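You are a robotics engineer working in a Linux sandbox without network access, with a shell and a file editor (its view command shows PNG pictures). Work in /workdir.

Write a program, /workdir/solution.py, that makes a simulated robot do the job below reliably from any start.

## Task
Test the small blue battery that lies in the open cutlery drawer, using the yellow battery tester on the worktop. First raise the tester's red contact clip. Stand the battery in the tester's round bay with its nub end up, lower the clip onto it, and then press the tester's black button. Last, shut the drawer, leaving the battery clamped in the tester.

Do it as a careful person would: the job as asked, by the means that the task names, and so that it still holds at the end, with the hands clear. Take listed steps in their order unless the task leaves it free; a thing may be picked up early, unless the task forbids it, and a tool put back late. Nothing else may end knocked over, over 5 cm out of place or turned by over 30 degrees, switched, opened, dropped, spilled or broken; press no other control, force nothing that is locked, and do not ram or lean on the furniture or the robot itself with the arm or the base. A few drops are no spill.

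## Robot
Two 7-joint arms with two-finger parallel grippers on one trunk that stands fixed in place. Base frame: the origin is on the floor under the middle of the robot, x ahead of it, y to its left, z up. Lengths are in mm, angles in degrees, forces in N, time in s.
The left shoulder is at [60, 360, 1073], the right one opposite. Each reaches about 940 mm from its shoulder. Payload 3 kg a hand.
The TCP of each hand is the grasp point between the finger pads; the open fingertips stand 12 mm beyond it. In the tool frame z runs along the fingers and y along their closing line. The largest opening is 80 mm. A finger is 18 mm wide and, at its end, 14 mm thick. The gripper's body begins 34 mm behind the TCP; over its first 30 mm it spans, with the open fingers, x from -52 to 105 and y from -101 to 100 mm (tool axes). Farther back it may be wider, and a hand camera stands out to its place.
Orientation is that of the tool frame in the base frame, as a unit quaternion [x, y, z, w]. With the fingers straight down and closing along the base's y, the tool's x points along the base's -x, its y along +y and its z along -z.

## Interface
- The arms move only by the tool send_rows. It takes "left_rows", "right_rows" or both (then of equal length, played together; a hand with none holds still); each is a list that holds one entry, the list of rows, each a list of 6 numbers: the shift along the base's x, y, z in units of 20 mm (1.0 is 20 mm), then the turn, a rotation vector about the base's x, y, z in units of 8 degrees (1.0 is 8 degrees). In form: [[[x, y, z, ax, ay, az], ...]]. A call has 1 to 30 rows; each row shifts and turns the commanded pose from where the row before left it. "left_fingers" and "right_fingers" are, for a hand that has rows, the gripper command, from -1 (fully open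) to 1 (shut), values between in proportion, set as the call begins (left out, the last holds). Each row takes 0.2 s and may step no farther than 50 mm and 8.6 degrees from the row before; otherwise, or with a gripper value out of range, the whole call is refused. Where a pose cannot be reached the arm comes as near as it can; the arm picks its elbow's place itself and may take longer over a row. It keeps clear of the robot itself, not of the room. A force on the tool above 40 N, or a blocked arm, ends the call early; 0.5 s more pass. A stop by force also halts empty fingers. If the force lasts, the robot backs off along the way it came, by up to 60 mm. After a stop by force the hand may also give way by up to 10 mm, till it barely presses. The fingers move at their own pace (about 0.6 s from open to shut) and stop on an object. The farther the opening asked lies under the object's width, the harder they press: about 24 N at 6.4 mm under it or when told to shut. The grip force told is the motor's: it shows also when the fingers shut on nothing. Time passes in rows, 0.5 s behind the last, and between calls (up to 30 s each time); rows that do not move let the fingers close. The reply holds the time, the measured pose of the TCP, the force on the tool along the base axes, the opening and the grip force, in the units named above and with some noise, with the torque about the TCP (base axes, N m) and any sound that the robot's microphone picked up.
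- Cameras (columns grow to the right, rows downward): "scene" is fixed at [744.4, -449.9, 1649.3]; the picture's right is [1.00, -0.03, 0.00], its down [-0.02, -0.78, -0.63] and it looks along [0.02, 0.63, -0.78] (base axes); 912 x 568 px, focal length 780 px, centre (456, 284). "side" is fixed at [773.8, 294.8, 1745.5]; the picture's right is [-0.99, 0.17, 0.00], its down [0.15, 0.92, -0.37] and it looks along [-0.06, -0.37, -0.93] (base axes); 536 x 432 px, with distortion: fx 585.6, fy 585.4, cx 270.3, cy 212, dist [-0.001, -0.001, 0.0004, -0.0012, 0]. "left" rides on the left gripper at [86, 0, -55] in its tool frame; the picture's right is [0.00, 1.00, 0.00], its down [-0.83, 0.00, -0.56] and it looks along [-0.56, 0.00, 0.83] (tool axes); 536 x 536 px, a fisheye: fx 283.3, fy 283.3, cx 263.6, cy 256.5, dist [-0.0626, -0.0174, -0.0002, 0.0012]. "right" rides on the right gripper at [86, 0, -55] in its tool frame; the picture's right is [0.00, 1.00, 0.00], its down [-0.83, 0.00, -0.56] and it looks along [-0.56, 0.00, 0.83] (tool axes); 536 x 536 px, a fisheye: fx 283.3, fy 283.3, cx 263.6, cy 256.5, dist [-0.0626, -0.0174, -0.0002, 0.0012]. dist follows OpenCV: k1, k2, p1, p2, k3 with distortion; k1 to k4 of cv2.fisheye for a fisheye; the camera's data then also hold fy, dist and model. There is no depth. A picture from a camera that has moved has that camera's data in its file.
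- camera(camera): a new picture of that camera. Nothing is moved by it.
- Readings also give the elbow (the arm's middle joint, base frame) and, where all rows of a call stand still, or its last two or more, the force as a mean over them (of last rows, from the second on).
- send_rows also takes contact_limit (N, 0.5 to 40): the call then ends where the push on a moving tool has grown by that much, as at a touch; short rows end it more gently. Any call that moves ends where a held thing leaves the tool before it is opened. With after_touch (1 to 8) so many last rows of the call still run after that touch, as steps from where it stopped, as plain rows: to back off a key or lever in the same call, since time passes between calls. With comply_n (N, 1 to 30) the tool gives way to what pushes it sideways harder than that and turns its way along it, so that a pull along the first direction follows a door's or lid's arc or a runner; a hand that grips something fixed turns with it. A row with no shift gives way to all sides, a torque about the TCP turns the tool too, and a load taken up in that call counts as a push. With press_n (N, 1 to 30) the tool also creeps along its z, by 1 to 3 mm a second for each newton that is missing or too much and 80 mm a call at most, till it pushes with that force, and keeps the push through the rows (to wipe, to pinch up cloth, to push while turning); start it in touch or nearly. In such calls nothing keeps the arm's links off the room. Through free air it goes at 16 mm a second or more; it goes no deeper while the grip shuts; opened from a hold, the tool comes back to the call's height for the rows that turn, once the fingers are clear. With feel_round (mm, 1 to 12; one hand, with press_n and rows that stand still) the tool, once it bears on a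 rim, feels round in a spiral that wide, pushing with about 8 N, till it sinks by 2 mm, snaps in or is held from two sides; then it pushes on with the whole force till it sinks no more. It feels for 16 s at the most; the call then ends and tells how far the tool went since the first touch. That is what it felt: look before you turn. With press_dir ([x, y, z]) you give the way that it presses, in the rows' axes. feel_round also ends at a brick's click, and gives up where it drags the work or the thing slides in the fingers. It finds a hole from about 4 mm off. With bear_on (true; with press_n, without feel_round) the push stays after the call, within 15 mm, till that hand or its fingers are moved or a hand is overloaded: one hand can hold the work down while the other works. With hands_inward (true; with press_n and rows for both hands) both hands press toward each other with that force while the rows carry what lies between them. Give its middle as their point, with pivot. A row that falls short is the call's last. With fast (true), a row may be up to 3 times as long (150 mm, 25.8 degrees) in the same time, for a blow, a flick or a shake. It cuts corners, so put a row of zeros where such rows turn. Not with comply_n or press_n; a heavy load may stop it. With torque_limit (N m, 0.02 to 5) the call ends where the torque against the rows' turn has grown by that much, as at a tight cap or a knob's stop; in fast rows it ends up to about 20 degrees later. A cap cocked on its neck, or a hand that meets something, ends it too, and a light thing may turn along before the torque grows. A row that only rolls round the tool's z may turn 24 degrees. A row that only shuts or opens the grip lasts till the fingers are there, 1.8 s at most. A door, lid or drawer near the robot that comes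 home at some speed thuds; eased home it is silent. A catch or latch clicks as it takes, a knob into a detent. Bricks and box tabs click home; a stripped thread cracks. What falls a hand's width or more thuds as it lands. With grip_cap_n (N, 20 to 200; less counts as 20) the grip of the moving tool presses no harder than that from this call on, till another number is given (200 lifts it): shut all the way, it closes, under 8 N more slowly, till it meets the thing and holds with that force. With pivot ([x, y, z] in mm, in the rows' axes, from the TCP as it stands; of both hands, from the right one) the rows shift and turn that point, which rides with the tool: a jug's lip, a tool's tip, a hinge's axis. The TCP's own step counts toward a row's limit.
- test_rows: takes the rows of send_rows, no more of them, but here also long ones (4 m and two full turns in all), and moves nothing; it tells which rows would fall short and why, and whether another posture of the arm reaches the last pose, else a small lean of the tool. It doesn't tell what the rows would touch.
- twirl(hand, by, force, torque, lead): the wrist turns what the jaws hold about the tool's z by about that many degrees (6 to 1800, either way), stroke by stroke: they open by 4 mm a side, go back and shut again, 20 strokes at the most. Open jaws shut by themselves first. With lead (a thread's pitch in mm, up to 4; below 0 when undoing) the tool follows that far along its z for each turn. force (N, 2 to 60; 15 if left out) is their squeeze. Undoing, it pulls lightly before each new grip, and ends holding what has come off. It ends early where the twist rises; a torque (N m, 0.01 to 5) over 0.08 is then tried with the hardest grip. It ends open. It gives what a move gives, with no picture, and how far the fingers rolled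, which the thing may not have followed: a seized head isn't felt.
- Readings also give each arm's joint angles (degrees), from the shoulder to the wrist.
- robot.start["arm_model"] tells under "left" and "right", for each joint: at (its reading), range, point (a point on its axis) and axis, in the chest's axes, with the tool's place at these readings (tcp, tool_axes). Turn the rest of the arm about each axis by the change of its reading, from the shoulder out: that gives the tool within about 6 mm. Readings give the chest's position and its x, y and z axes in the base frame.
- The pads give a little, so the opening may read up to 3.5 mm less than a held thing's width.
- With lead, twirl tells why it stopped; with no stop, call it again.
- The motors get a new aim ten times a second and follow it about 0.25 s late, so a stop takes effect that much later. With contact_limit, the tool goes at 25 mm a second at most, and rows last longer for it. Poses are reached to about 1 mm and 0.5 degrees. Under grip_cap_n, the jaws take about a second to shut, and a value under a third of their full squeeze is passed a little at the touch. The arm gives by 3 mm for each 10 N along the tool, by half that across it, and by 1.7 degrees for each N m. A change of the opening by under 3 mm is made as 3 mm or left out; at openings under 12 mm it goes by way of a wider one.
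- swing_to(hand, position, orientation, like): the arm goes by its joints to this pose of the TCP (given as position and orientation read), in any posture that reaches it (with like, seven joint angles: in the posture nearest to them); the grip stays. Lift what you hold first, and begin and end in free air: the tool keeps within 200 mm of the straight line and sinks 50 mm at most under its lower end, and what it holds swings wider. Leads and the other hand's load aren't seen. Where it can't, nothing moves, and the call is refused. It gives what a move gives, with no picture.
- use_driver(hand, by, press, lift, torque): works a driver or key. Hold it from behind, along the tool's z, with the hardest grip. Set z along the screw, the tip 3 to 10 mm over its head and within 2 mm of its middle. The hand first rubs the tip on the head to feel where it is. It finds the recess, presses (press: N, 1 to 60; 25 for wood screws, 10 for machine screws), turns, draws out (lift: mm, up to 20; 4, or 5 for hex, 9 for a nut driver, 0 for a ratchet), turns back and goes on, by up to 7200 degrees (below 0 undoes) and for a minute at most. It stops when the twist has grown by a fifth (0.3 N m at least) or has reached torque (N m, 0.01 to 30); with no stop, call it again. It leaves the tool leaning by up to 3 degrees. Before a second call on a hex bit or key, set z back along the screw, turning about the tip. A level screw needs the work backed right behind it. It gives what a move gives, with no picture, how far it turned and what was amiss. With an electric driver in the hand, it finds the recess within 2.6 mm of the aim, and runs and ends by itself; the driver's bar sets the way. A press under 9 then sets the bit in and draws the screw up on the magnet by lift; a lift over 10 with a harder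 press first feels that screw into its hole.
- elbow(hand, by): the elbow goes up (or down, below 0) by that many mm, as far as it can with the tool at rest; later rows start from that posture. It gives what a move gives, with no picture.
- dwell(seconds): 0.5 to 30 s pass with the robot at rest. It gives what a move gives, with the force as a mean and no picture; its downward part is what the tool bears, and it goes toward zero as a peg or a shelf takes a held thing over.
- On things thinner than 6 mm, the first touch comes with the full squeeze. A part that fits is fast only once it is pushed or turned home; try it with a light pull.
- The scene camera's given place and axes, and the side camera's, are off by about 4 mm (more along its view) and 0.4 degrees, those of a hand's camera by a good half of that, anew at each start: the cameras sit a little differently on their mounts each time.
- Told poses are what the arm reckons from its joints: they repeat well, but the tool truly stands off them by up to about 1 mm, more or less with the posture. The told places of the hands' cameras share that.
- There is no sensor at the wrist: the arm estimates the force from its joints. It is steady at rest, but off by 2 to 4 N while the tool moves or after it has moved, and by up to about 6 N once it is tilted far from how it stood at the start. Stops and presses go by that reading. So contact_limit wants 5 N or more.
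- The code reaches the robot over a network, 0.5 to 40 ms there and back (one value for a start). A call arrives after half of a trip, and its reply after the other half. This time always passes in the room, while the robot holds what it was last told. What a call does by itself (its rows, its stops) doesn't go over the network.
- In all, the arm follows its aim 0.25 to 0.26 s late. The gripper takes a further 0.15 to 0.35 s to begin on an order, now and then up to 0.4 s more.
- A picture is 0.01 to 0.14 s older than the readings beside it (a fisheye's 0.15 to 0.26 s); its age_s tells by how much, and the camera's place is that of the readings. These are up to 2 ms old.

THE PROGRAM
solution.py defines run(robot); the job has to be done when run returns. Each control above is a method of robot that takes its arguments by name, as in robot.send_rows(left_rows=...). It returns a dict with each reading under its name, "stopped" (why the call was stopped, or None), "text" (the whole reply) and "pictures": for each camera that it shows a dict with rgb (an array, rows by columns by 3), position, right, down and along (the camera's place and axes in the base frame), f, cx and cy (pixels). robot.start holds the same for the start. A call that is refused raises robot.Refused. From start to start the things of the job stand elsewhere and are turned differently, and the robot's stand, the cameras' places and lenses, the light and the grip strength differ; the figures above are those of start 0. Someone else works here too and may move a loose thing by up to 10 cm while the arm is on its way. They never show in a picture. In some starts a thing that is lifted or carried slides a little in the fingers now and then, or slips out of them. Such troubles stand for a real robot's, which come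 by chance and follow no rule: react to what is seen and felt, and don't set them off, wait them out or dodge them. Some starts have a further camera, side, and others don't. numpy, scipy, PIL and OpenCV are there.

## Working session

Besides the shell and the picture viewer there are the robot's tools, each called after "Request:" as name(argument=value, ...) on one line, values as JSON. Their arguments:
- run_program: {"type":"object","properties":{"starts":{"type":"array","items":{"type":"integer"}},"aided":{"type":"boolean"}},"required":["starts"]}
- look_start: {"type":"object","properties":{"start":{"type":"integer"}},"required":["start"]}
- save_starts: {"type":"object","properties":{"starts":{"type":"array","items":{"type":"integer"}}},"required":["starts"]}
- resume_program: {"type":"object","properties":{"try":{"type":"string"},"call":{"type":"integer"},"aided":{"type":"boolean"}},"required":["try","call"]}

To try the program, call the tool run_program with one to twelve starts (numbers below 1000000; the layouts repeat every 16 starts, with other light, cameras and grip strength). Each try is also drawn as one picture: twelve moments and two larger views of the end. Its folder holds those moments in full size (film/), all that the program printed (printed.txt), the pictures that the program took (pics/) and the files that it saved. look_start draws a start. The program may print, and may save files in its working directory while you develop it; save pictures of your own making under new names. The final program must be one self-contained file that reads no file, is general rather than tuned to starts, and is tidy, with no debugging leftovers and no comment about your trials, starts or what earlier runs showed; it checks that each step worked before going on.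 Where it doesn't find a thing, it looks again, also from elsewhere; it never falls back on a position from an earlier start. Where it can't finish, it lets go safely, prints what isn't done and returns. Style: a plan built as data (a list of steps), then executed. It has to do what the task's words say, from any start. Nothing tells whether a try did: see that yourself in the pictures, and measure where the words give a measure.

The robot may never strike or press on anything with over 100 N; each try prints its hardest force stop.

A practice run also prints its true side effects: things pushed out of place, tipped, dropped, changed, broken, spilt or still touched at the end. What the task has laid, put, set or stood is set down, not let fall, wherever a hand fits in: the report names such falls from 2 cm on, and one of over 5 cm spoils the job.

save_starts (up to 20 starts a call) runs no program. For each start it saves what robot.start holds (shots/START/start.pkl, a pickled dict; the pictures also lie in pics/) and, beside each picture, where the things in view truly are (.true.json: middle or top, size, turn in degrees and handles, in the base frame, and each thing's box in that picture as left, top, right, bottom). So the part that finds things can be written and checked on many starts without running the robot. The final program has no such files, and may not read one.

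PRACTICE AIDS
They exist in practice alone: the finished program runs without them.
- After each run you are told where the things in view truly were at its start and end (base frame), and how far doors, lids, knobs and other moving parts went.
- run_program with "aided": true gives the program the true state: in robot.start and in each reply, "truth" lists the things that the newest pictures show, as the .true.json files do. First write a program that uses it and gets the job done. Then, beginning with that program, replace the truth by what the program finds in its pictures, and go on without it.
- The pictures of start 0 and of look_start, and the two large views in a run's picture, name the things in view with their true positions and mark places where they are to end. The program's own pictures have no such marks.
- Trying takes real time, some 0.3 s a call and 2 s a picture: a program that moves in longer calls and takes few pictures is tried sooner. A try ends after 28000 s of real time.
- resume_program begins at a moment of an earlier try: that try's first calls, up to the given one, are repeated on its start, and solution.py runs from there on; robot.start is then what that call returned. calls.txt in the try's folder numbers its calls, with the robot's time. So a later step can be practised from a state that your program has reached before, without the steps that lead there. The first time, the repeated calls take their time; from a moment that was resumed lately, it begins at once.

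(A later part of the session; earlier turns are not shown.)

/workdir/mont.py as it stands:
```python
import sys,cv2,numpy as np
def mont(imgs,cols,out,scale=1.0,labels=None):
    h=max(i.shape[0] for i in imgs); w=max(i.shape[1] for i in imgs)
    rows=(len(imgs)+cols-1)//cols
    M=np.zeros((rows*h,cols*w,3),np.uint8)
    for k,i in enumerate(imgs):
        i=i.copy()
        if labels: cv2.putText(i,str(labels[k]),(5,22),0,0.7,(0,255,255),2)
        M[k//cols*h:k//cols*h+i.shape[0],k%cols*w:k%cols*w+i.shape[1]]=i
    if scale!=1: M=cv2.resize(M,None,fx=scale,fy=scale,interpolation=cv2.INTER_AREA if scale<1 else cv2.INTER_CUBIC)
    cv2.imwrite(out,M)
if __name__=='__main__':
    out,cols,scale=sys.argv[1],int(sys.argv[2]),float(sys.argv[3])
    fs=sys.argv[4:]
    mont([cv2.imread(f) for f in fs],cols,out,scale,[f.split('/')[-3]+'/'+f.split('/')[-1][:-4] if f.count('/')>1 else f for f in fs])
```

View /workdir/v/a.png

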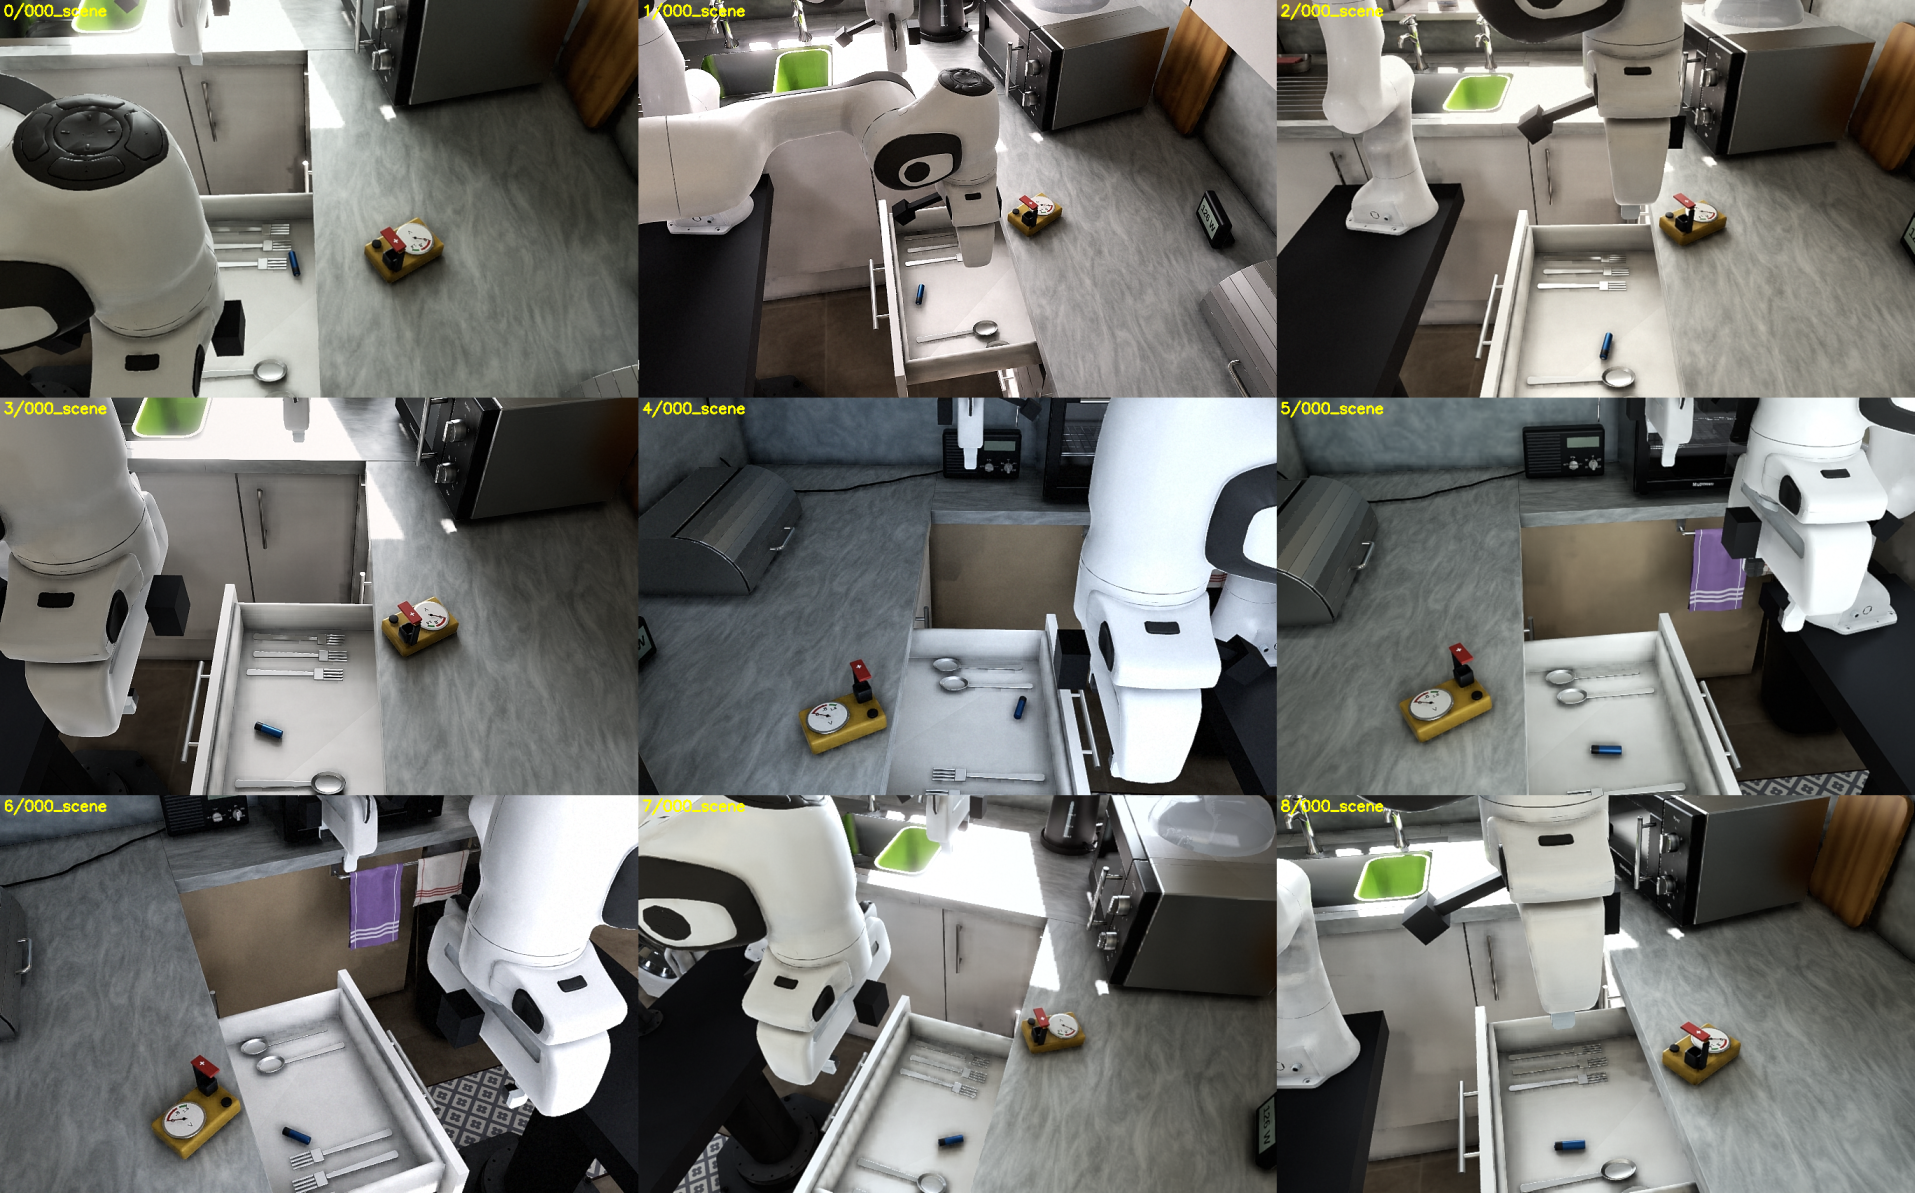

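View /workdir/v/b.png

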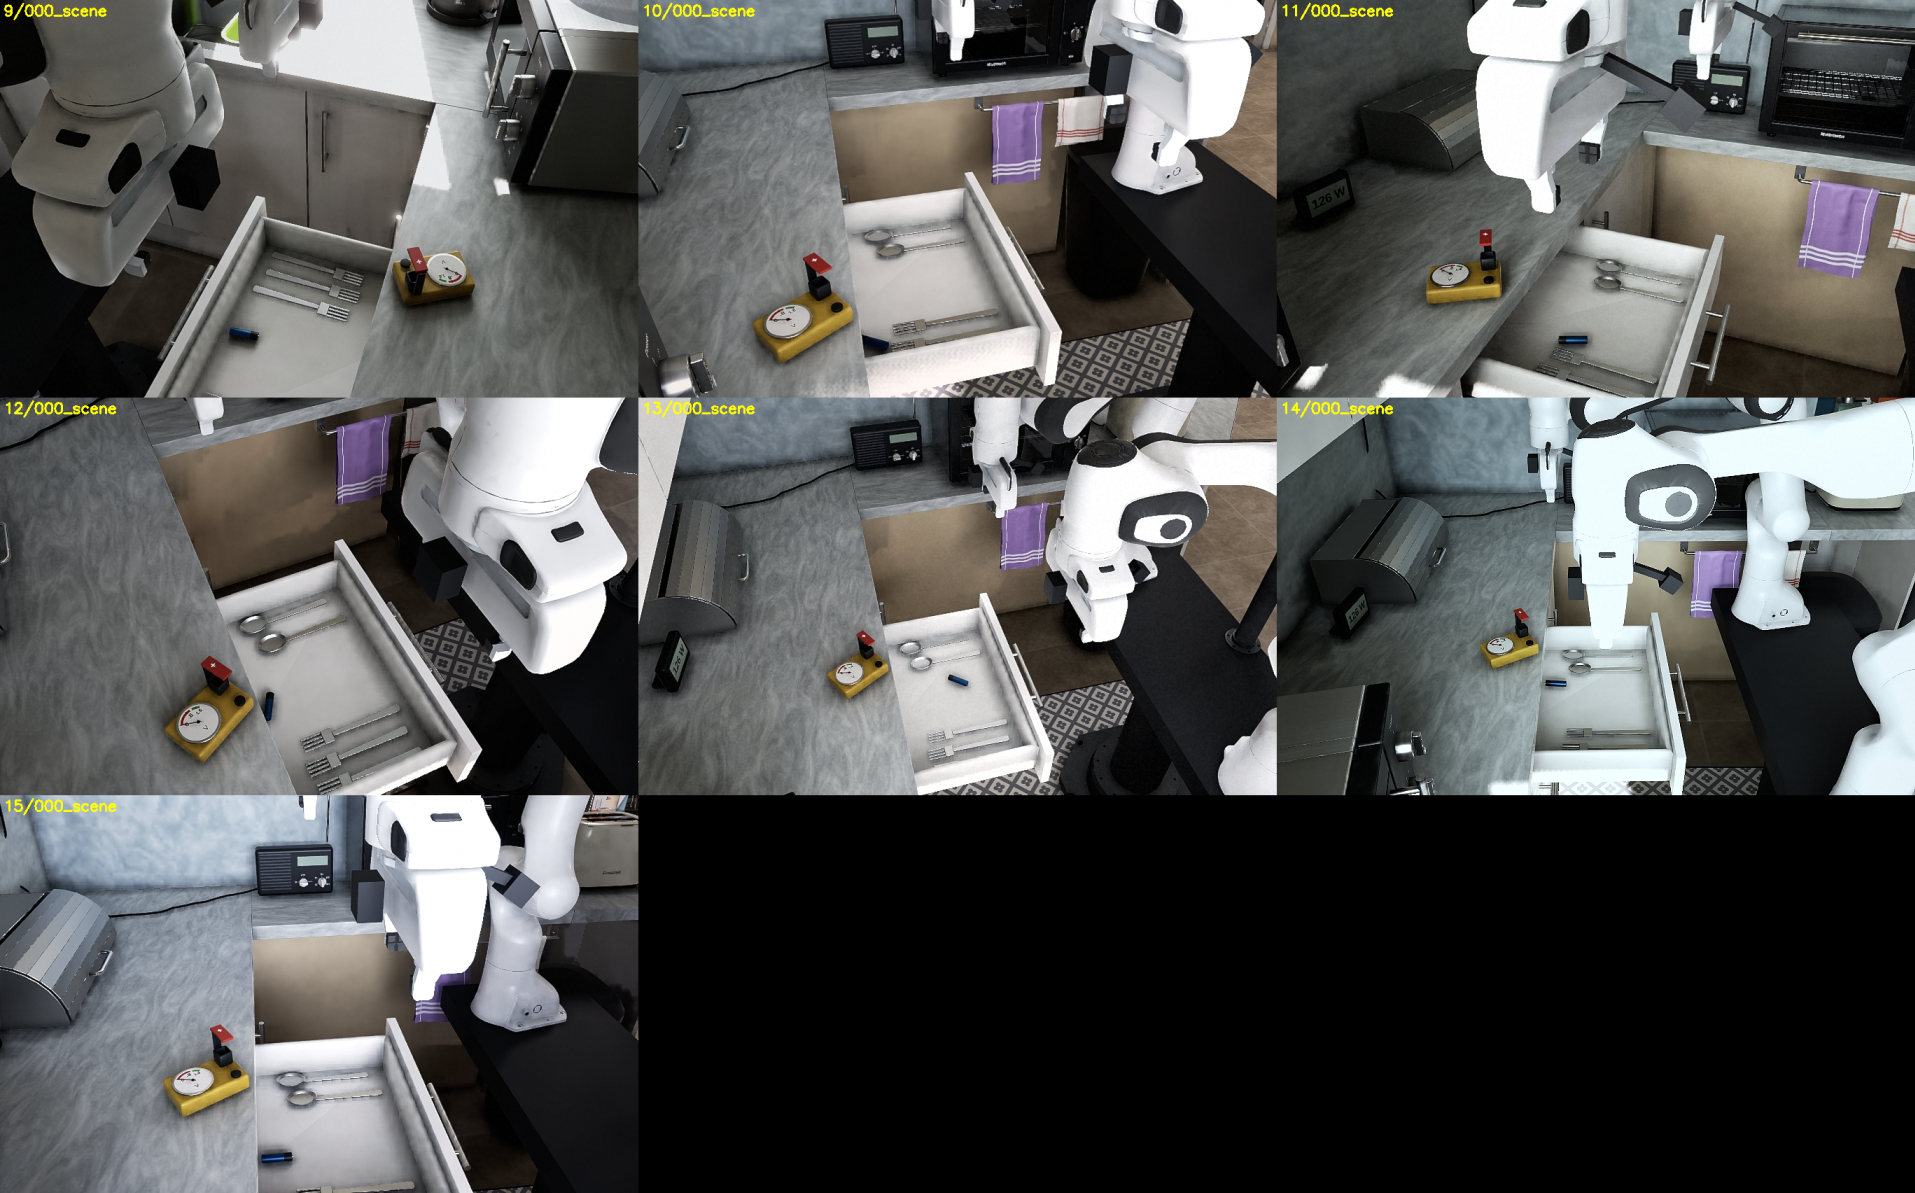

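```bash
cd /workdir; cat > crop.py <<'E'
import json,cv2,numpy as np
from mont import mont
ims=[];cs=[]
for s in range(16):
    im=cv2.imread(f'shots/{s}/pics/000_scene.png')
    T=json.load(open(f'shots/{s}/pics/000_scene.true.json'))['things']
    im=cv2.copyMakeBorder(im,100,100,100,100,0)
    for t in T:
        if 'clip' in t['name']:
            b=t['box'];cx=(b[0]+b[2])//2+100;cy=(b[1]+b[3])//2+100+40
            ims.append(cv2.resize(im[cy-80:cy+80,cx-100:cx+100],None,fx=2.4,fy=2.4,interpolation=cv2.INTER_CUBIC))
        if 'cell' in t['name']:
            b=t['box'];cx=(b[0]+b[2])//2+100;cy=(b[1]+b[3])//2+100
            cs.append(cv2.resize(im[cy-35:cy+35,cx-35:cx+35],None,fx=5,fy=5,interpolation=cv2.INTER_CUBIC))
mont(ims,4,'v/a.png',1,list(range(16)));mont(cs,4,'v/b.png',1,list(range(16)))
E
python3 crop.py; grep -h -o '{"name": "battery tester"[^}]*}' shots/1/pics/*.true.json shots/2/pics/*.true.json;  grep -h -o '{"name": "battery tester needle"[^}]*}' shots/2/pics/*.true.json
```

```text
{"name": "battery tester", "centre": [830.0, 31.0, 948.0], "size": [110.0, 70.0, 77.0], "yaw": -150.0, "tilt": 0, "foot_top_z": [910.0, 987.0], "box": [141, 271, 210, 329]}
{"name": "battery tester", "centre": [830.0, 31.0, 948.0], "size": [110.0, 70.0, 77.0], "yaw": -150.0, "tilt": 0, "foot_top_z": [910.0, 987.0], "box": [383, 264, 434, 329]}
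{"name": "battery tester", "centre": [830.0, 31.0, 948.0], "size": [110.0, 70.0, 77.0], "yaw": -150.0, "tilt": 0, "foot_top_z": [910.0, 987.0], "box": [527, 275, 606, 339]}
{"name": "battery tester", "centre": [830.0, 31.0, 948.0], "size": [110.0, 70.0, 77.0], "yaw": -150.0, "tilt": 0, "foot_top_z": [910.0, 987.0], "box": [189, 156, 255, 218]}
{"name": "battery tester", "centre": [730.0, 76.0, 948.0], "size": [110.0, 70.0, 77.0], "yaw": -150.0, "tilt": 0, "foot_top_z": [910.0, 987.0], "box": [111, 193, 191, 272]}
{"name": "battery tester", "centre": [730.0, 76.0, 948.0], "size": [110.0, 70.0, 77.0], "yaw": -150.0, "tilt": 0, "foot_top_z": [910.0, 987.0], "box": [395, 224, 443, 297]}
{"name": "battery tester", "centre": [730.0, 76.0, 948.0], "size": [110.0, 70.0, 77.0], "yaw": -150.0, "tilt": 0, "foot_top_z": [910.0, 987.0], "box": [546, 286, 643, 351]}
{"name": "battery tester", "centre": [730.0, 76.0, 948.0], "size": [110.0, 70.0, 77.0], "yaw": -150.0, "tilt": 0, "foot_top_z": [910.0, 987.0], "box": [282, 320, 366, 417]}
{"name": "battery tester needle", "centre": [756.0, 84.0, 940.0], "moves": "turns", "axis": [0.0, 0.0, -1.0], "pivot": [747.0, 86.0, 940.0], "now": 0.0, "shut_open": [0.0, 96.0]}
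{"name": "battery tester needle", "centre": [756.0, 84.0, 940.0], "moves": "turns", "axis": [0.0, 0.0, -1.0], "pivot": [747.0, 86.0, 940.0], "now": 0.0, "shut_open": [0.0, 96.0]}
{"name": "battery tester needle", "centre": [756.0, 84.0, 940.0], "moves": "turns", "axis": [0.0, 0.0, -1.0], "pivot": [747.0, 86.0, 940.0], "now": 0.0, "shut_open": [0.0, 96.0]}
{"name": "battery tester needle", "centre": [756.0, 84.0, 940.0], "moves": "turns", "axis": [0.0, 0.0, -1.0], "pivot": [747.0, 86.0, 940.0], "now": 0.0, "shut_open": [0.0, 96.0], "box": [327, 377, 334, 397]}
```

View /workdir/v/a.png

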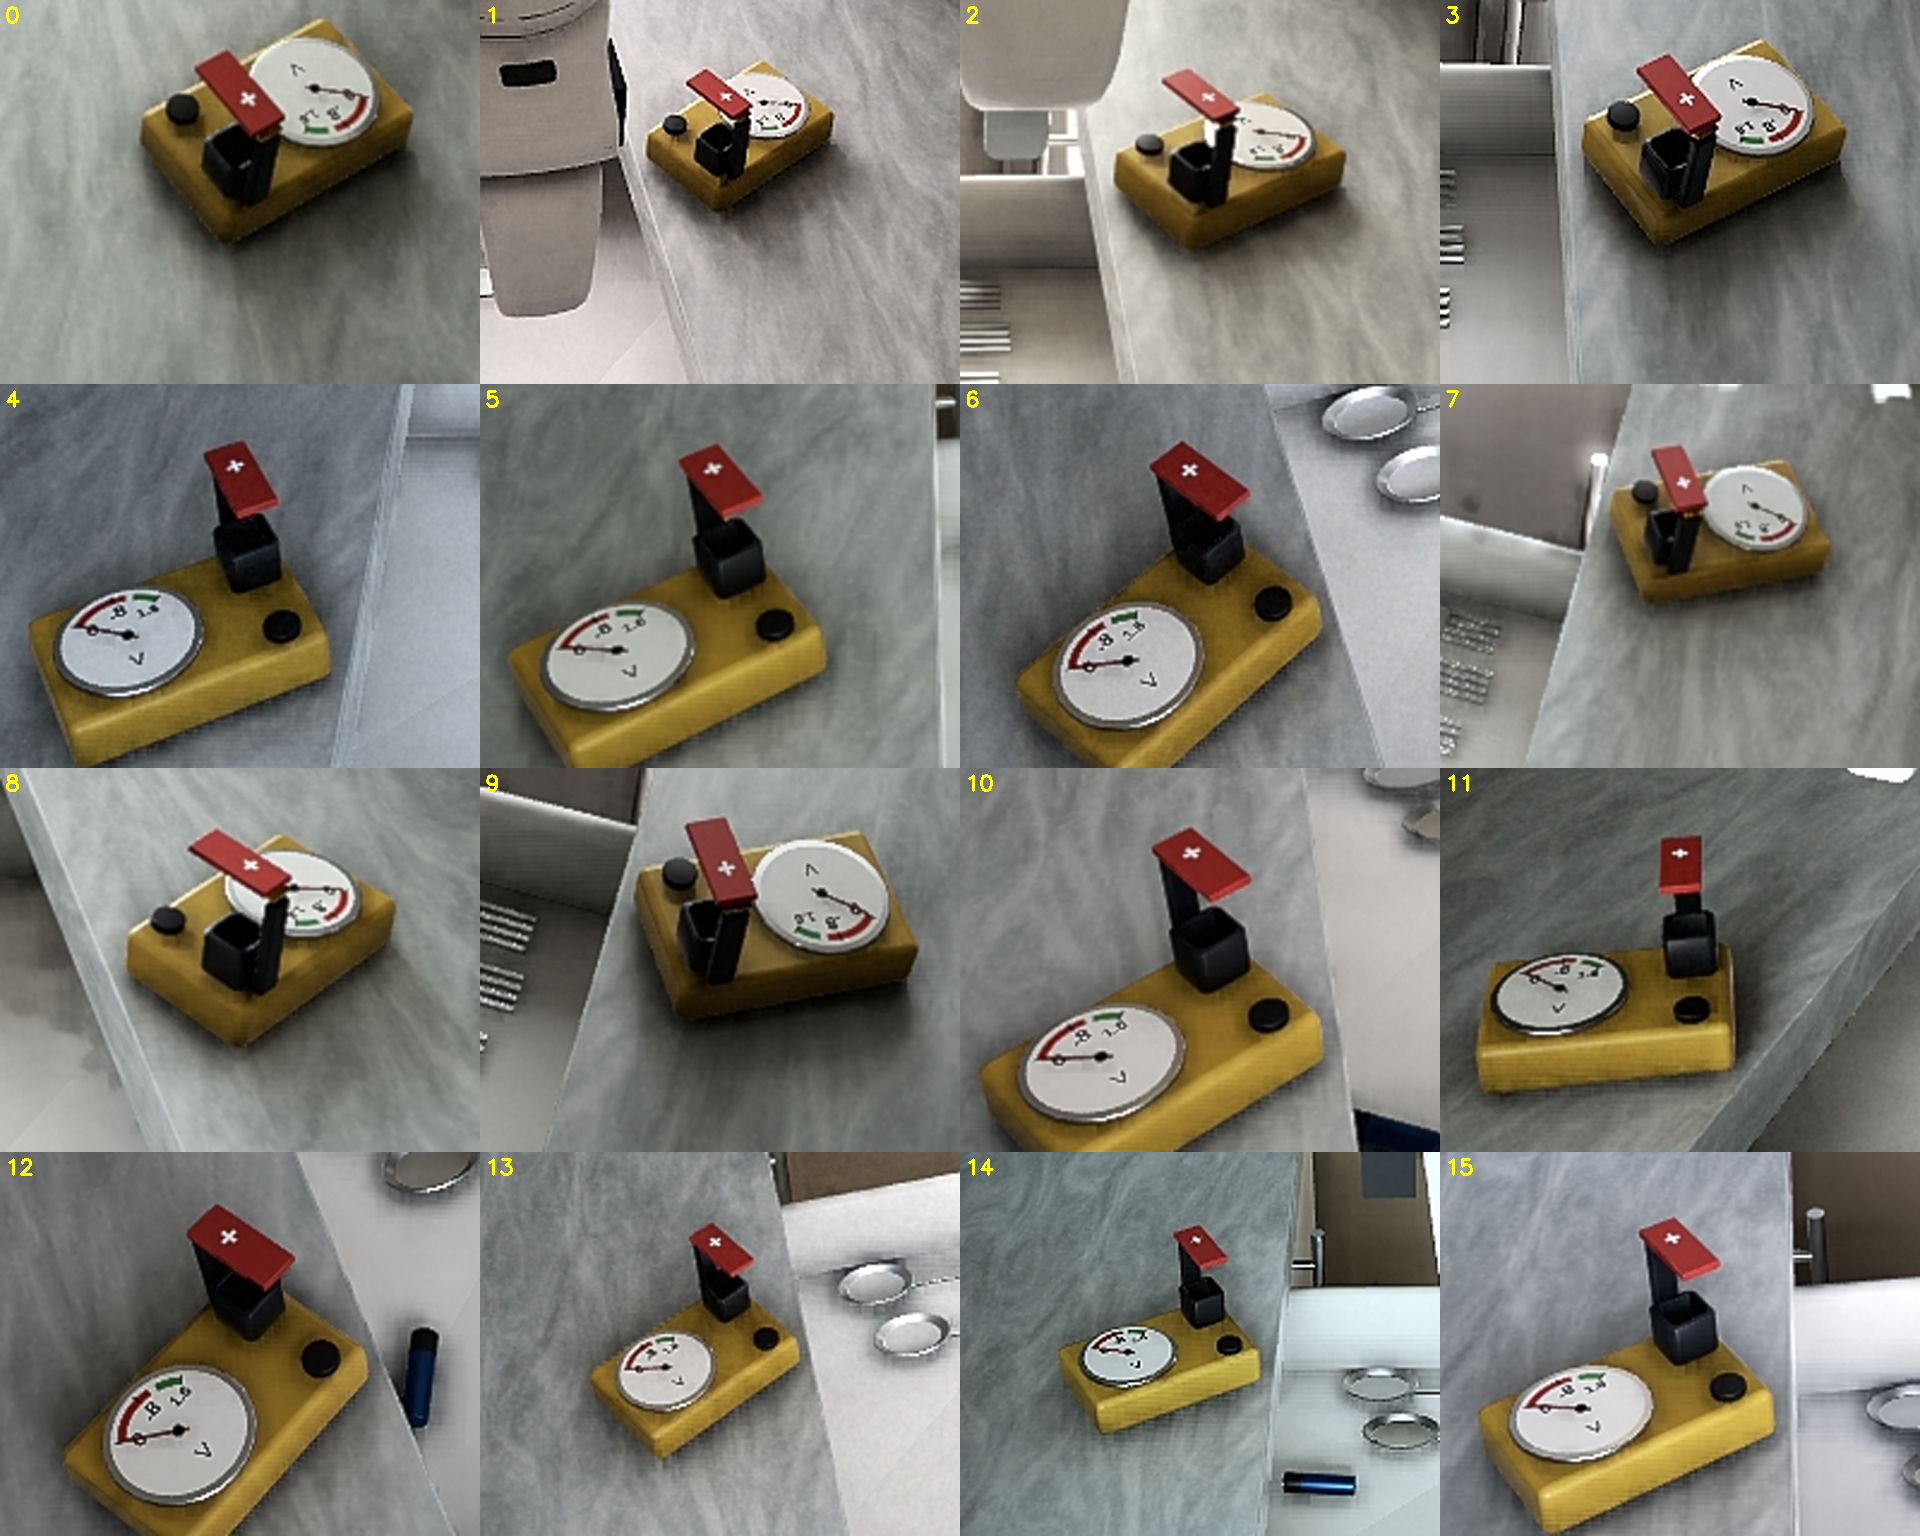

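View /workdir/v/b.png

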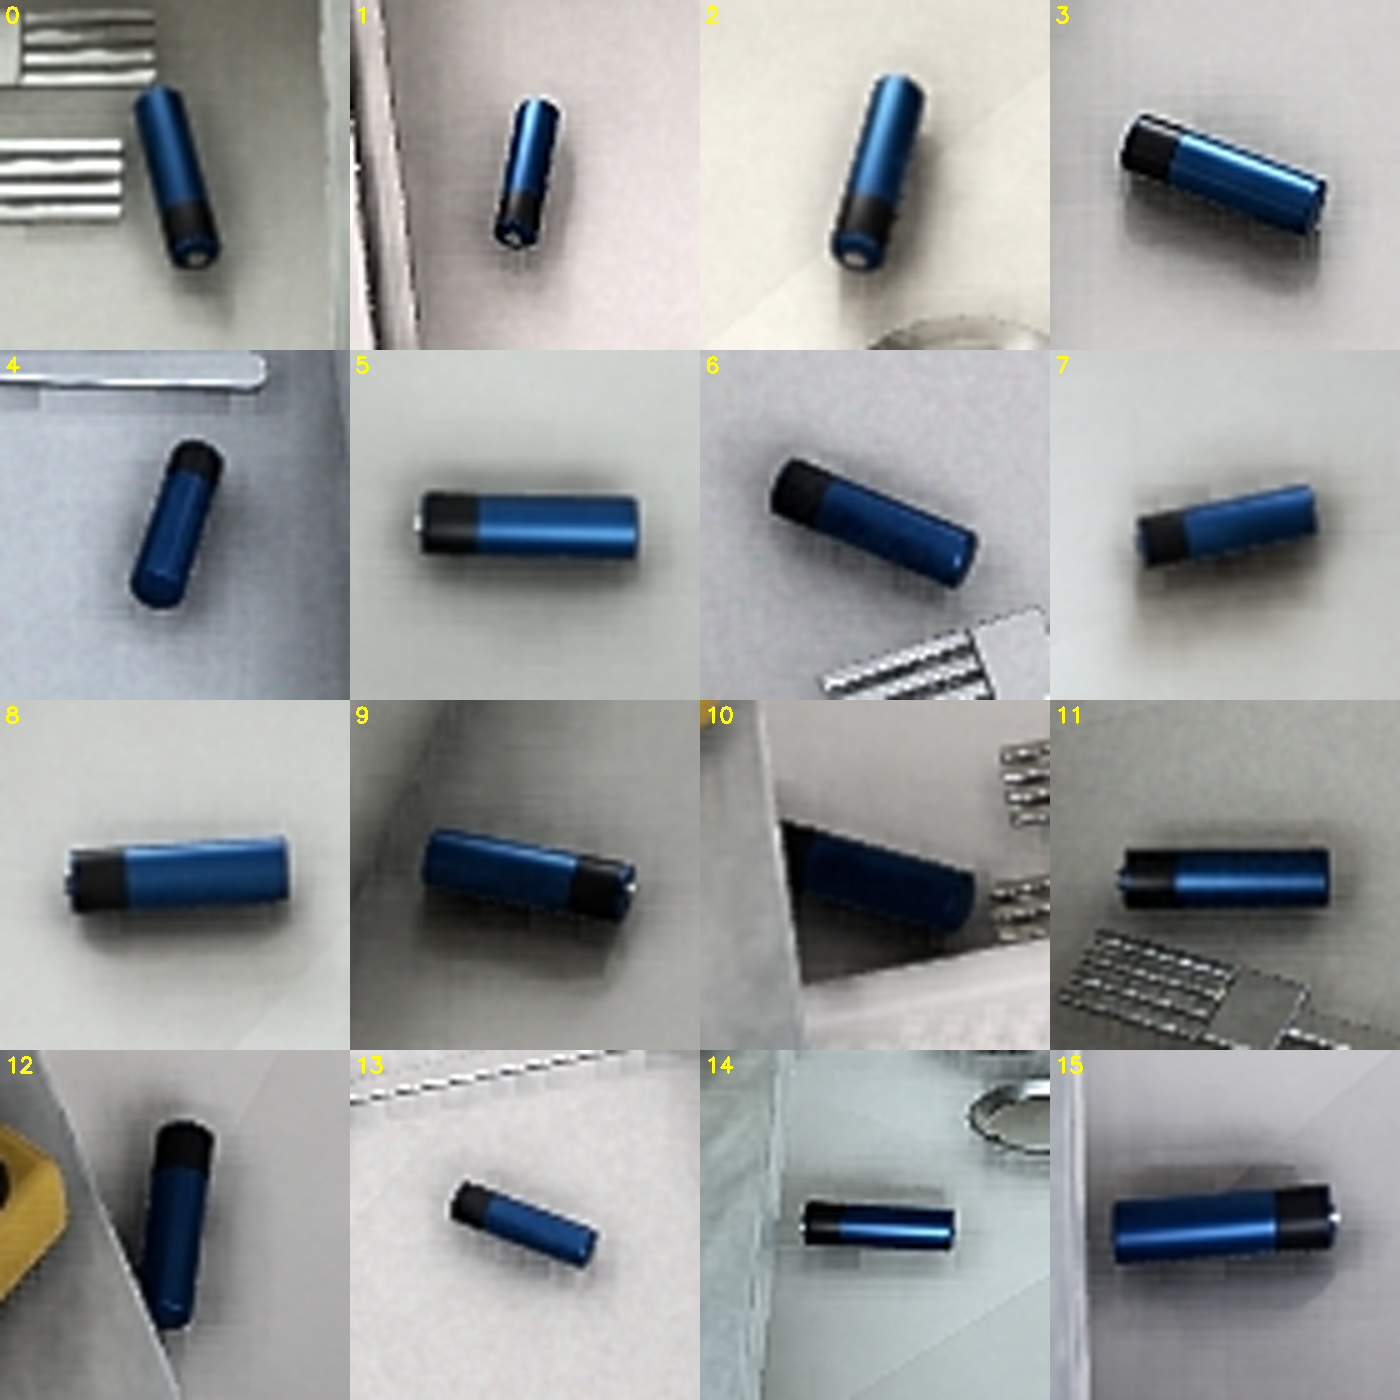

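```bash
cd /workdir; mkdir -p dev; cat > dev/base.py <<'E'
import numpy as np, cv2, pickle
from scipy.spatial.transform import Rotation as Rot
np.set_printoptions(precision=2,suppress=True,linewidth=150)
UP=np.array([0,0,1.])
def unit(v): v=np.asarray(v,float); return v/np.linalg.norm(v)
def hd(deg): return np.array([np.cos(np.radians(deg)),np.sin(np.radians(deg)),0.])
def tool(az,tilt):
    """hand leans back towards azimuth az by tilt, camera (tool x) on the upper side when tilt>0"""
    t=np.radians(tilt); h=hd(az)
    z=-UP*np.cos(t)-h*np.sin(t); x=-h*np.cos(t)+UP*np.sin(t)
    return np.column_stack([x,np.cross(z,x),z])
class Dev:
    def __init__(s,robot): s.r=robot; s.last=robot.start; s.log=[]
    def pose(s,h): return np.array(s.last[h+'_position'],float),Rot.from_quat(s.last[h+'_orientation']).as_matrix()
    def rows(s,h,p,R,step=35,turn=7):
        p0,R0=s.pose(h); w=Rot.from_matrix(R@R0.T).as_rotvec(degrees=True); d=np.asarray(p)-p0
        n=int(max(1,np.ceil(np.linalg.norm(d)/step),np.ceil(np.linalg.norm(w)/turn)))
        return [list(map(float,np.r_[d/20/n,w/8/n]))]*n
    def move(s,h,p,R=None,step=35,turn=7,grip=None,**kw):
        if R is None: R=s.pose(h)[1]
        rows=s.rows(h,p,R,step,turn)
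        if grip is not None: kw[h+'_fingers']=grip/-40+1
        while rows:
            s.last=s.r.send_rows(**{h+'_rows':[rows[:30]]},**kw); rows=rows[30:]
            if s.last['stopped']: print('STOP',s.last['stopped']); break
        q,Q=s.pose(h)
        print(h,'t',s.last['time_s'],'at',q,'err',q-p,round(np.degrees(Rot.from_matrix(Q@R.T).magnitude()),2),'F',s.last[h+'_force'],'w',s.last[h+'_width'],s.last[h+'_grasp_force'],'J',s.last[h+'_joint angles'])
    def grip(s,h,w,n=5,**kw):
        s.last=s.r.send_rows(**{h+'_rows':[[[0]*6]*n],h+'_fingers':w/-40+1},**kw)
        print('grip',s.last[h+'_width'],s.last[h+'_grasp_force'])
    def snap(s,cam,tag=''):
        o=s.r.camera(camera=cam)
        s.log.append(dict(tag=tag,cam=cam,pic=o['pictures'][cam],state={k:v for k,v in s.last.items() if k!='pictures'},truth=o.get('truth')))
        return o
    def save(s): pickle.dump(s.log,open('log.pkl','wb'))
def thing(o,name):
    t=o['truth']
    if isinstance(t,dict): t=t.get('things',t)
    return [x for x in t if x['name']==name][0]
CAM=np.array([86,0,-55.]); ALONG=unit([-.5624,0,.8269])
def look_pose(target,R,d): return np.asarray(target)-R@(CAM+ALONG*d)
E
cat > dev/e1.py <<'E'
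def run(robot):
    D=Dev(robot)
    print(robot.start['truth'])
    bay=np.array([805,26,940.])
    c=bay+[5,10,15]
    print(robot.send_rows(left_rows=[[[0]*6]])['text'])
    print(list(robot.send_rows(left_rows=[[[0]*6]])['pictures']))
    o=D.snap('left'); print(o.keys(), o['text'])
    D.move('right',[450,-330,1250])
    for az,tilt,d in [(0,0,260),(0,-30,200),(0,0,180),(-60,0,180),(-60,-20,175),(30,0,180),(60,0,180),(90,10,180),(120,0,180),(120,30,170),(120,50,170),(160,50,170),(195,40,170)]:
        R=tool(az,tilt)
        D.move('left',look_pose(c,R,d),R)
        D.snap('left',f'{az} {tilt} {d}')
        if az in(120,): D.snap('scene'); D.snap('right')
    D.save()
E
cat dev/base.py dev/e1.py > solution.py
```

```text
(no output)
```

```bash
cd /workdir; cat > dev/kin.py <<'E'
import numpy as np, pickle
from scipy.spatial.transform import Rotation as Rot
from base import *
class Arm:
    def __init__(s,start,h):
        m=start['arm_model'][h]; c=np.array(start['chest position'])
        s.at=np.array(m['at']); s.lim=np.array(m['range']); s.pt=np.array(m['point'])+c
        s.ax=np.array([unit(a) for a in m['axis']]); s.tcp=np.array(m['tcp'])+c; s.R=np.array(m['tool_axes']).T
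    def fk(s,q):
        R=np.eye(3); t=np.zeros(3); P=[];A=[]
        for i in range(7):
            P.append(R@s.pt[i]+t);A.append(R@s.ax[i])
            Q=cv2.Rodrigues(s.ax[i]*np.radians(q[i]-s.at[i]))[0]
            t=t+R@(s.pt[i]-Q@s.pt[i]); R=R@Q
        return R@s.tcp+t,R@s.R,np.array(P),np.array(A)
    def ik(s,p,R,q,margin=3,n=60):
        q=np.array(q,float); lo=s.lim[:,0]+margin; hi=s.lim[:,1]-margin; q=np.clip(q,lo,hi)
        for _ in range(n):
            a,Q,P,A=s.fk(q)
            e=np.r_[(p-a)/300,cv2.Rodrigues(R@Q.T)[0].ravel()]
            if np.linalg.norm(e)<5e-4: return q,0
            J=np.vstack([np.cross(A,a-P).T/300,A.T])
            free=np.ones(7)
            for _ in range(2):
                Jf=J*free
                dq=np.degrees(Jf.T@np.linalg.solve(Jf@Jf.T+2e-3*np.eye(6),e))
                bad=((q>=hi)&(dq>0))|((q<=lo)&(dq<0))
                if not bad.any(): break
                free[bad]=0
            q=np.clip(q+dq*min(1,20/max(1e-9,abs(dq).max())),lo,hi)
        return q,np.linalg.norm(e)*300
E
cd dev; cat > k1.py <<'E'
from kin import *
st=pickle.load(open('../shots/0/start.pkl','rb'))
L=Arm(st,'left')
for bay in [(876,-2),(805,-35),(855,113),(705,-16),(705,44)]:
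  print(bay)
  for az,tilt in [(120,45),(135,45),(150,45),(120,60),(135,60),(120,75),(135,75),(120,90),(135,90),(300,-45),(315,-45),(300,-30)]:
    out=[]
    for q7 in (-180,10,110):
        q,e=L.ik(np.array([*bay,975.]),tool(az,tilt),[20,30,0,60,0,90,q7],n=150)
        out.append(f'{np.round(q).astype(int)} e={e:.0f}')
    print('  ',az,tilt,*out)
E
python3 k1.py
```

```text
(876, -2)
   120 45 [  -9   96  101   49  -84   52 -206] e=26 [ 21  62  -1  48  44  41 115] e=0 [ 21  62   0  48  43  41 115] e=0
   135 45 [   4   62   32   59  -11   23 -206] e=0 [ 48  67 -50  57  90  43 116] e=9 [ 48  67 -50  57  90  43 116] e=9
   150 45 [  20   57    6   63    3   16 -191] e=0 [ 50  55 -35  66  82  22 116] e=109 [ 60  63 -57  66 100  31 116] e=114
   120 60 [ -17   96   90   61  -73   31 -206] e=17 [16 59 10 56 63 31 91] e=0 [ 9 61 24 58 48 27 95] e=0
   135 60 [  -5   70   47   66  -25    5 -206] e=0 [21 58  8 60 68 15 97] e=0 [18 58 12 61 63 13 98] e=0
   120 75 [ -19   96   84   68  -68   11 -206] e=42 [ 9 61 21 58 83 31 65] e=0 [ 1 64 37 59 68 25 67] e=0
   135 75 [ -11   85   64   62  -46   -6 -206] e=0 [ 11  60  24  57 102  14  51] e=0 [-3 71 58 58 70  0 53] e=0
   120 90 [ -19   96   79   72  -65   -7 -206] e=74 [ 3 65 30 58 98 38 45] e=0 [-3 69 43 58 87 33 45] e=0
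   135 90 [ -11   96   74   60  -60  -16 -206] e=23 [  4  63  32  60 124  27  22] e=0 [ -6  72  56  58 110  17  14] e=0
   300 -45 [ 22  62  -2  48  45  41 -65] e=0 [  9  64  25  50  15  36 -56] e=0 [ -1  70  47  50 -14  36 -44] e=0
   315 -45 [ 28  59  -8  56  46  29 -52] e=0 [ 12  59  19  59  10  23 -37] e=0 [  1  64  38  59 -20  24 -22] e=0
   300 -30 [ 14  70  21  32   0  56 -42] e=17 [ 18  80  20  12  -1  65 -42] e=13 [ 12  65  21  41   0  52 -42] e=13
(805, -35)
   120 45 [ -12   65   56   76  -35   25 -206] e=0 [ 26  47   1  74  51  29 107] e=0 [ 25  47   2  74  50  29 108] e=0
   135 45 [   9   49   25   82    0   11 -206] e=0 [ 45  49 -23  76  68  25 116] e=0 [ 48  50 -28  76  72  27 115] e=0
   150 45 [  25   46    4   83   -1    6 -183] e=0 [ 58  47 -33  79  82  15 116] e=87 [ 68  55 -52  79  95  24 116] e=79
   120 60 [ -19   77   67   79  -48   12 -206] e=0 [17 47 14 76 76 23 78] e=0 [ 6 50 31 78 61 16 83] e=0
   135 60 [  -2   56   39   86  -12   -8 -206] e=0 [20 48 16 75 86  6 77] e=0 [17 49 21 75 82  4 78] e=0
   120 75 [ -22   96   81   78  -69    6 -206] e=5 [  9  49  23  77 101  28  49] e=0 [-3 56 44 76 87 18 47] e=0
   135 75 [  -7   68   48   84  -27  -23 -206] e=0 [ 13  49  22  74 131  16  27] e=0 [-13  96 100  76  46 -28  37] e=0
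   120 90 [ -21   96   76   80  -67  -13 -206] e=38 [  2  53  30  78 115  40  30] e=0 [ -6  58  42  77 108  34  27] e=0
   135 90 [ -10   86   61   74  -48  -30 -206] e=2 [  5  50  28  80 143  35   9] e=0 [  1  53  34  80 141  33   6] e=0
   300 -45 [ 27  47  -1  74  52  30 -73] e=0 [  7  50  28  77  19  22 -57] e=0 [ -7  59  47  77 -17  22 -36] e=0
   315 -45 [ 34  46  -6  78  51  18 -58] e=0 [ 12  47  21  82   9  11 -33] e=0 [  0  53  35  81 -25  12 -10] e=0
   300 -30 [ 32  51 -10  64  34  44 -53] e=0 [ 15  51  16  66   8  40 -42] e=0 [  5  55  32  66 -11  40 -33] e=0
(855, 113)
   120 45 [ -31   95   96   71  -79   52 -206] e=0 [14 47  0 73 54 39 97] e=0 [  5  47  14  74  41  35 102] e=0
   135 45 [ -19   56   47   82  -23   17 -206] e=0 [ 19  44  -3  79  56  26 108] e=0 [ 19  44  -3  79  56  26 108] e=0
   150 45 [   4   45   17   86    8    7 -206] e=0 [ 47  53 -41  79  82  29 116] e=0 [ 48  53 -41  79  82  29 116] e=0
   120 60 [ -36   96   89   80  -74   32 -206] e=18 [ 6 46  9 76 74 36 76] e=0 [-4 48 24 77 62 30 79] e=0
   135 60 [ -27   67   56   86  -35    2 -206] e=0 [10 45 11 80 84 20 75] e=0 [-5 48 32 81 67 10 79] e=0
   120 75 [ -38   96   83   85  -70   12 -206] e=45 [-1 48 18 78 91 41 55] e=0 [-10  52  32  78  82  34  56] e=0
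   135 75 [ -31   83   67   83  -52   -8 -206] e=0 [  1  46  20  80 112  26  42] e=0 [-13  53  42  78 102  16  37] e=0
   120 90 [ -37   96   78   87  -69   -7 -206] e=76 [ -8  53  24  78 103  50  41] e=0 [-13  55  34  78  97  46  40] e=0
   135 90 [ -31   96   74   80  -66  -17 -206] e=17 [ -7  49  26  83 126  41  24] e=0 [-14  53  37  82 121  35  20] e=0
   300 -45 [ 15  47  -1  73  55  40 -83] e=0 [ -5  49  27  75  27  31 -72] e=0 [-20  59  50  76  -7  29 -53] e=0
   315 -45 [ 20  44  -4  79  57  26 -73] e=0 [ -2  47  26  82  21  17 -54] e=0 [-17  54  43  82 -15  16 -31] e=0
   300 -30 [ 20  50 -10  64  38  50 -65] e=0 [  4  50  16  65  13  45 -56] e=0 [ -6  54  33  66  -5  45 -47] e=0
(705, -16)
   120 45 [ -19   46   53  106  -23    8 -206] e=0 [ 26  30   6 101  65  20  93] e=0 [ 25  30   7 101  64  20  93] e=0
   135 45 [   3   34   30  110    3   -2 -206] e=0 [ 31  30   4 103  64   7 107] e=0 [ 50  32 -18 101  79  15 100] e=0
   150 45 [  30   30   -1  110   -4   -6 -176] e=0 [ 75  43 -46 100  90  16 116] e=2 [ 75  43 -46 100  90  16 116] e=2
   120 60 [ -25   57   58  108  -34   -7 -206] e=0 [ 16  31  15 100  99  22  57] e=0 [  0  35  35 100  92  14  55] e=0
   135 60 [  -7   43   40  113   -7  -22 -206] e=0 [ 22  32  13  96 127   9  41] e=0 [ 24  32  11  96 126  10  42] e=0
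   120 75 [ -28   71   61  106  -47  -19 -206] e=0 [ 10  32  19 103 121  35  33] e=0 [ -1  35  32 102 119  30  29] e=0
   135 75 [ -16   56   49  109  -23  -30 -206] e=29 [ 16  31  15 102 149  28  16] e=0 [ 12  31  19 102 150  27  13] e=0
   120 90 [ -30   90   68   99  -68  -24 -203] e=0 [  3  36  23 106 130  51  20] e=0 [ -1  37  28 105 129  49  19] e=0
   135 90 [ -25   84   63   97  -55  -30 -206] e=57 [  7  33  22 108 154  48   6] e=0 [  8  33  21 108 154  49   6] e=0
   300 -45 [ 27  30   4 101  66  21 -87] e=0 [ -1  35  36 105  35  10 -69] e=0 [-17  44  51 107 -14   7 -33] e=0
   315 -45 [ 32  30   3 103  66   7 -74] e=0 [  6  33  28 109  18  -2 -38] e=0 [ -3  36  33 108 -27  -1   0] e=0
   300 -30 [ 36  31  -7  97  38  31 -59] e=0 [ 13  32  18  99  15  26 -46] e=0 [ -1  35  34 100  -3  25 -34] e=0
(705, 44)
   120 45 [ -32   48   60  111  -30   10 -206] e=0 [ 21  26   5 106  69  23  86] e=0 [  8  27  20 107  60  19  90] e=0
   135 45 [ -13   33   40  116   -4   -3 -206] e=0 [ 24  26   6 108  73   9  95] e=0 [ 42  27 -14 107  82  16  92] e=0
   150 45 [  17   27   11  117    6   -8 -192] e=0 [ 32  28   2 109  66  -3 116] e=0 [ 70  36 -43 106  93  15 106] e=0
   120 60 [ -37   60   63  113  -41   -4 -206] e=0 [ 13  26  12 107  99  28  55] e=0 [  0  29  28 106  95  22  54] e=0
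   135 60 [ -20   43   47  118  -14  -22 -206] e=0 [ 17  27  12 104 123  15  43] e=0 [  1  30  30 102 125   9  33] e=0
   120 75 [ -39   75   66  111  -55  -14 -206] e=0 [  6  28  16 109 117  41  35] e=0 [ -3  30  26 109 115  37  33] e=0
   135 75 [ -27   57   53  115  -30  -30 -206] e=24 [ 10  26  15 110 143  32  20] e=0 [  4  27  21 109 143  31  18] e=0
   120 90 [ -39   95   70   99  -93  -19 -185] e=0 [ -1  32  20 111 126  57  23] e=0 [ -4  32  24 111 125  55  22] e=0
   135 90 [ -35   84   64  104  -59  -30 -206] e=48 [  2  29  20 115 148  52  10] e=0 [  3  29  20 115 148  52  10] e=0
   300 -45 [ 22  26   4 106  69  24 -94] e=0 [ -6  30  36 109  47  14 -83] e=0 [-26  41  55 113  -4   7 -46] e=0
   315 -45 [ 26  26   4 108  74  10 -86] e=0 [ -5  31  37 114  31  -2 -56] e=0 [-15  35  41 115 -22  -3 -11] e=0
   300 -30 [ 31  27  -7 104  41  31 -66] e=0 [  8  27  18 105  22  26 -55] e=0 [ -7  31  34 106   5  24 -44] e=0
```

```bash
cd /workdir; cat > dev/e1.py <<'E'
def run(robot):
    D=Dev(robot)
    print(robot.start['truth'])
    bay=np.array([805,26,940.])
    c=bay+[5,10,15]
    o=robot.send_rows(left_rows=[[[0]*6]]); print(o['text'],list(o['pictures']))
    o=D.snap('left'); print(o.keys(), o['text'])
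    D.move('left',[560,120,1130],tool(0,0))
    R=tool(90,-56); D.move('right',look_pose([540,120,1190],R,330),R)
    D.snap('right','hand side'); D.snap('scene'); D.snap('side')
    D.move('left',[560,120,1130],tool(-90,0)); D.snap('right','hand back')
    D.move('left',[560,120,1130],tool(0,0)); 
    D.move('left',[560,120,1130],tool(85,0)); D.snap('right','hand front')
    D.grip('left',14); D.snap('right','hand front 14'); D.snap('left','14')
    D.move('left',[560,120,1130],tool(0,0)); D.snap('right','hand side 14')
    D.grip('left',0,8); D.snap('left','0'); D.grip('left',80); 
    D.move('right',[450,-330,1250],tool(0,0))
    for az,tilt,d in [(0,0,260),(0,-30,200),(0,0,180),(-60,0,180),(-60,-25,175),(-60,-45,160),(-15,-45,160),(30,-30,170),(30,0,180),(80,10,180),(120,30,170),(120,60,170)]:
        R=tool(az,tilt)
        D.move('left',look_pose(c,R,d),R)
        D.snap('left',f'{az} {tilt} {d}')
    D.save()
E
cat dev/base.py dev/e1.py > solution.py
```

```text
(no output)
```

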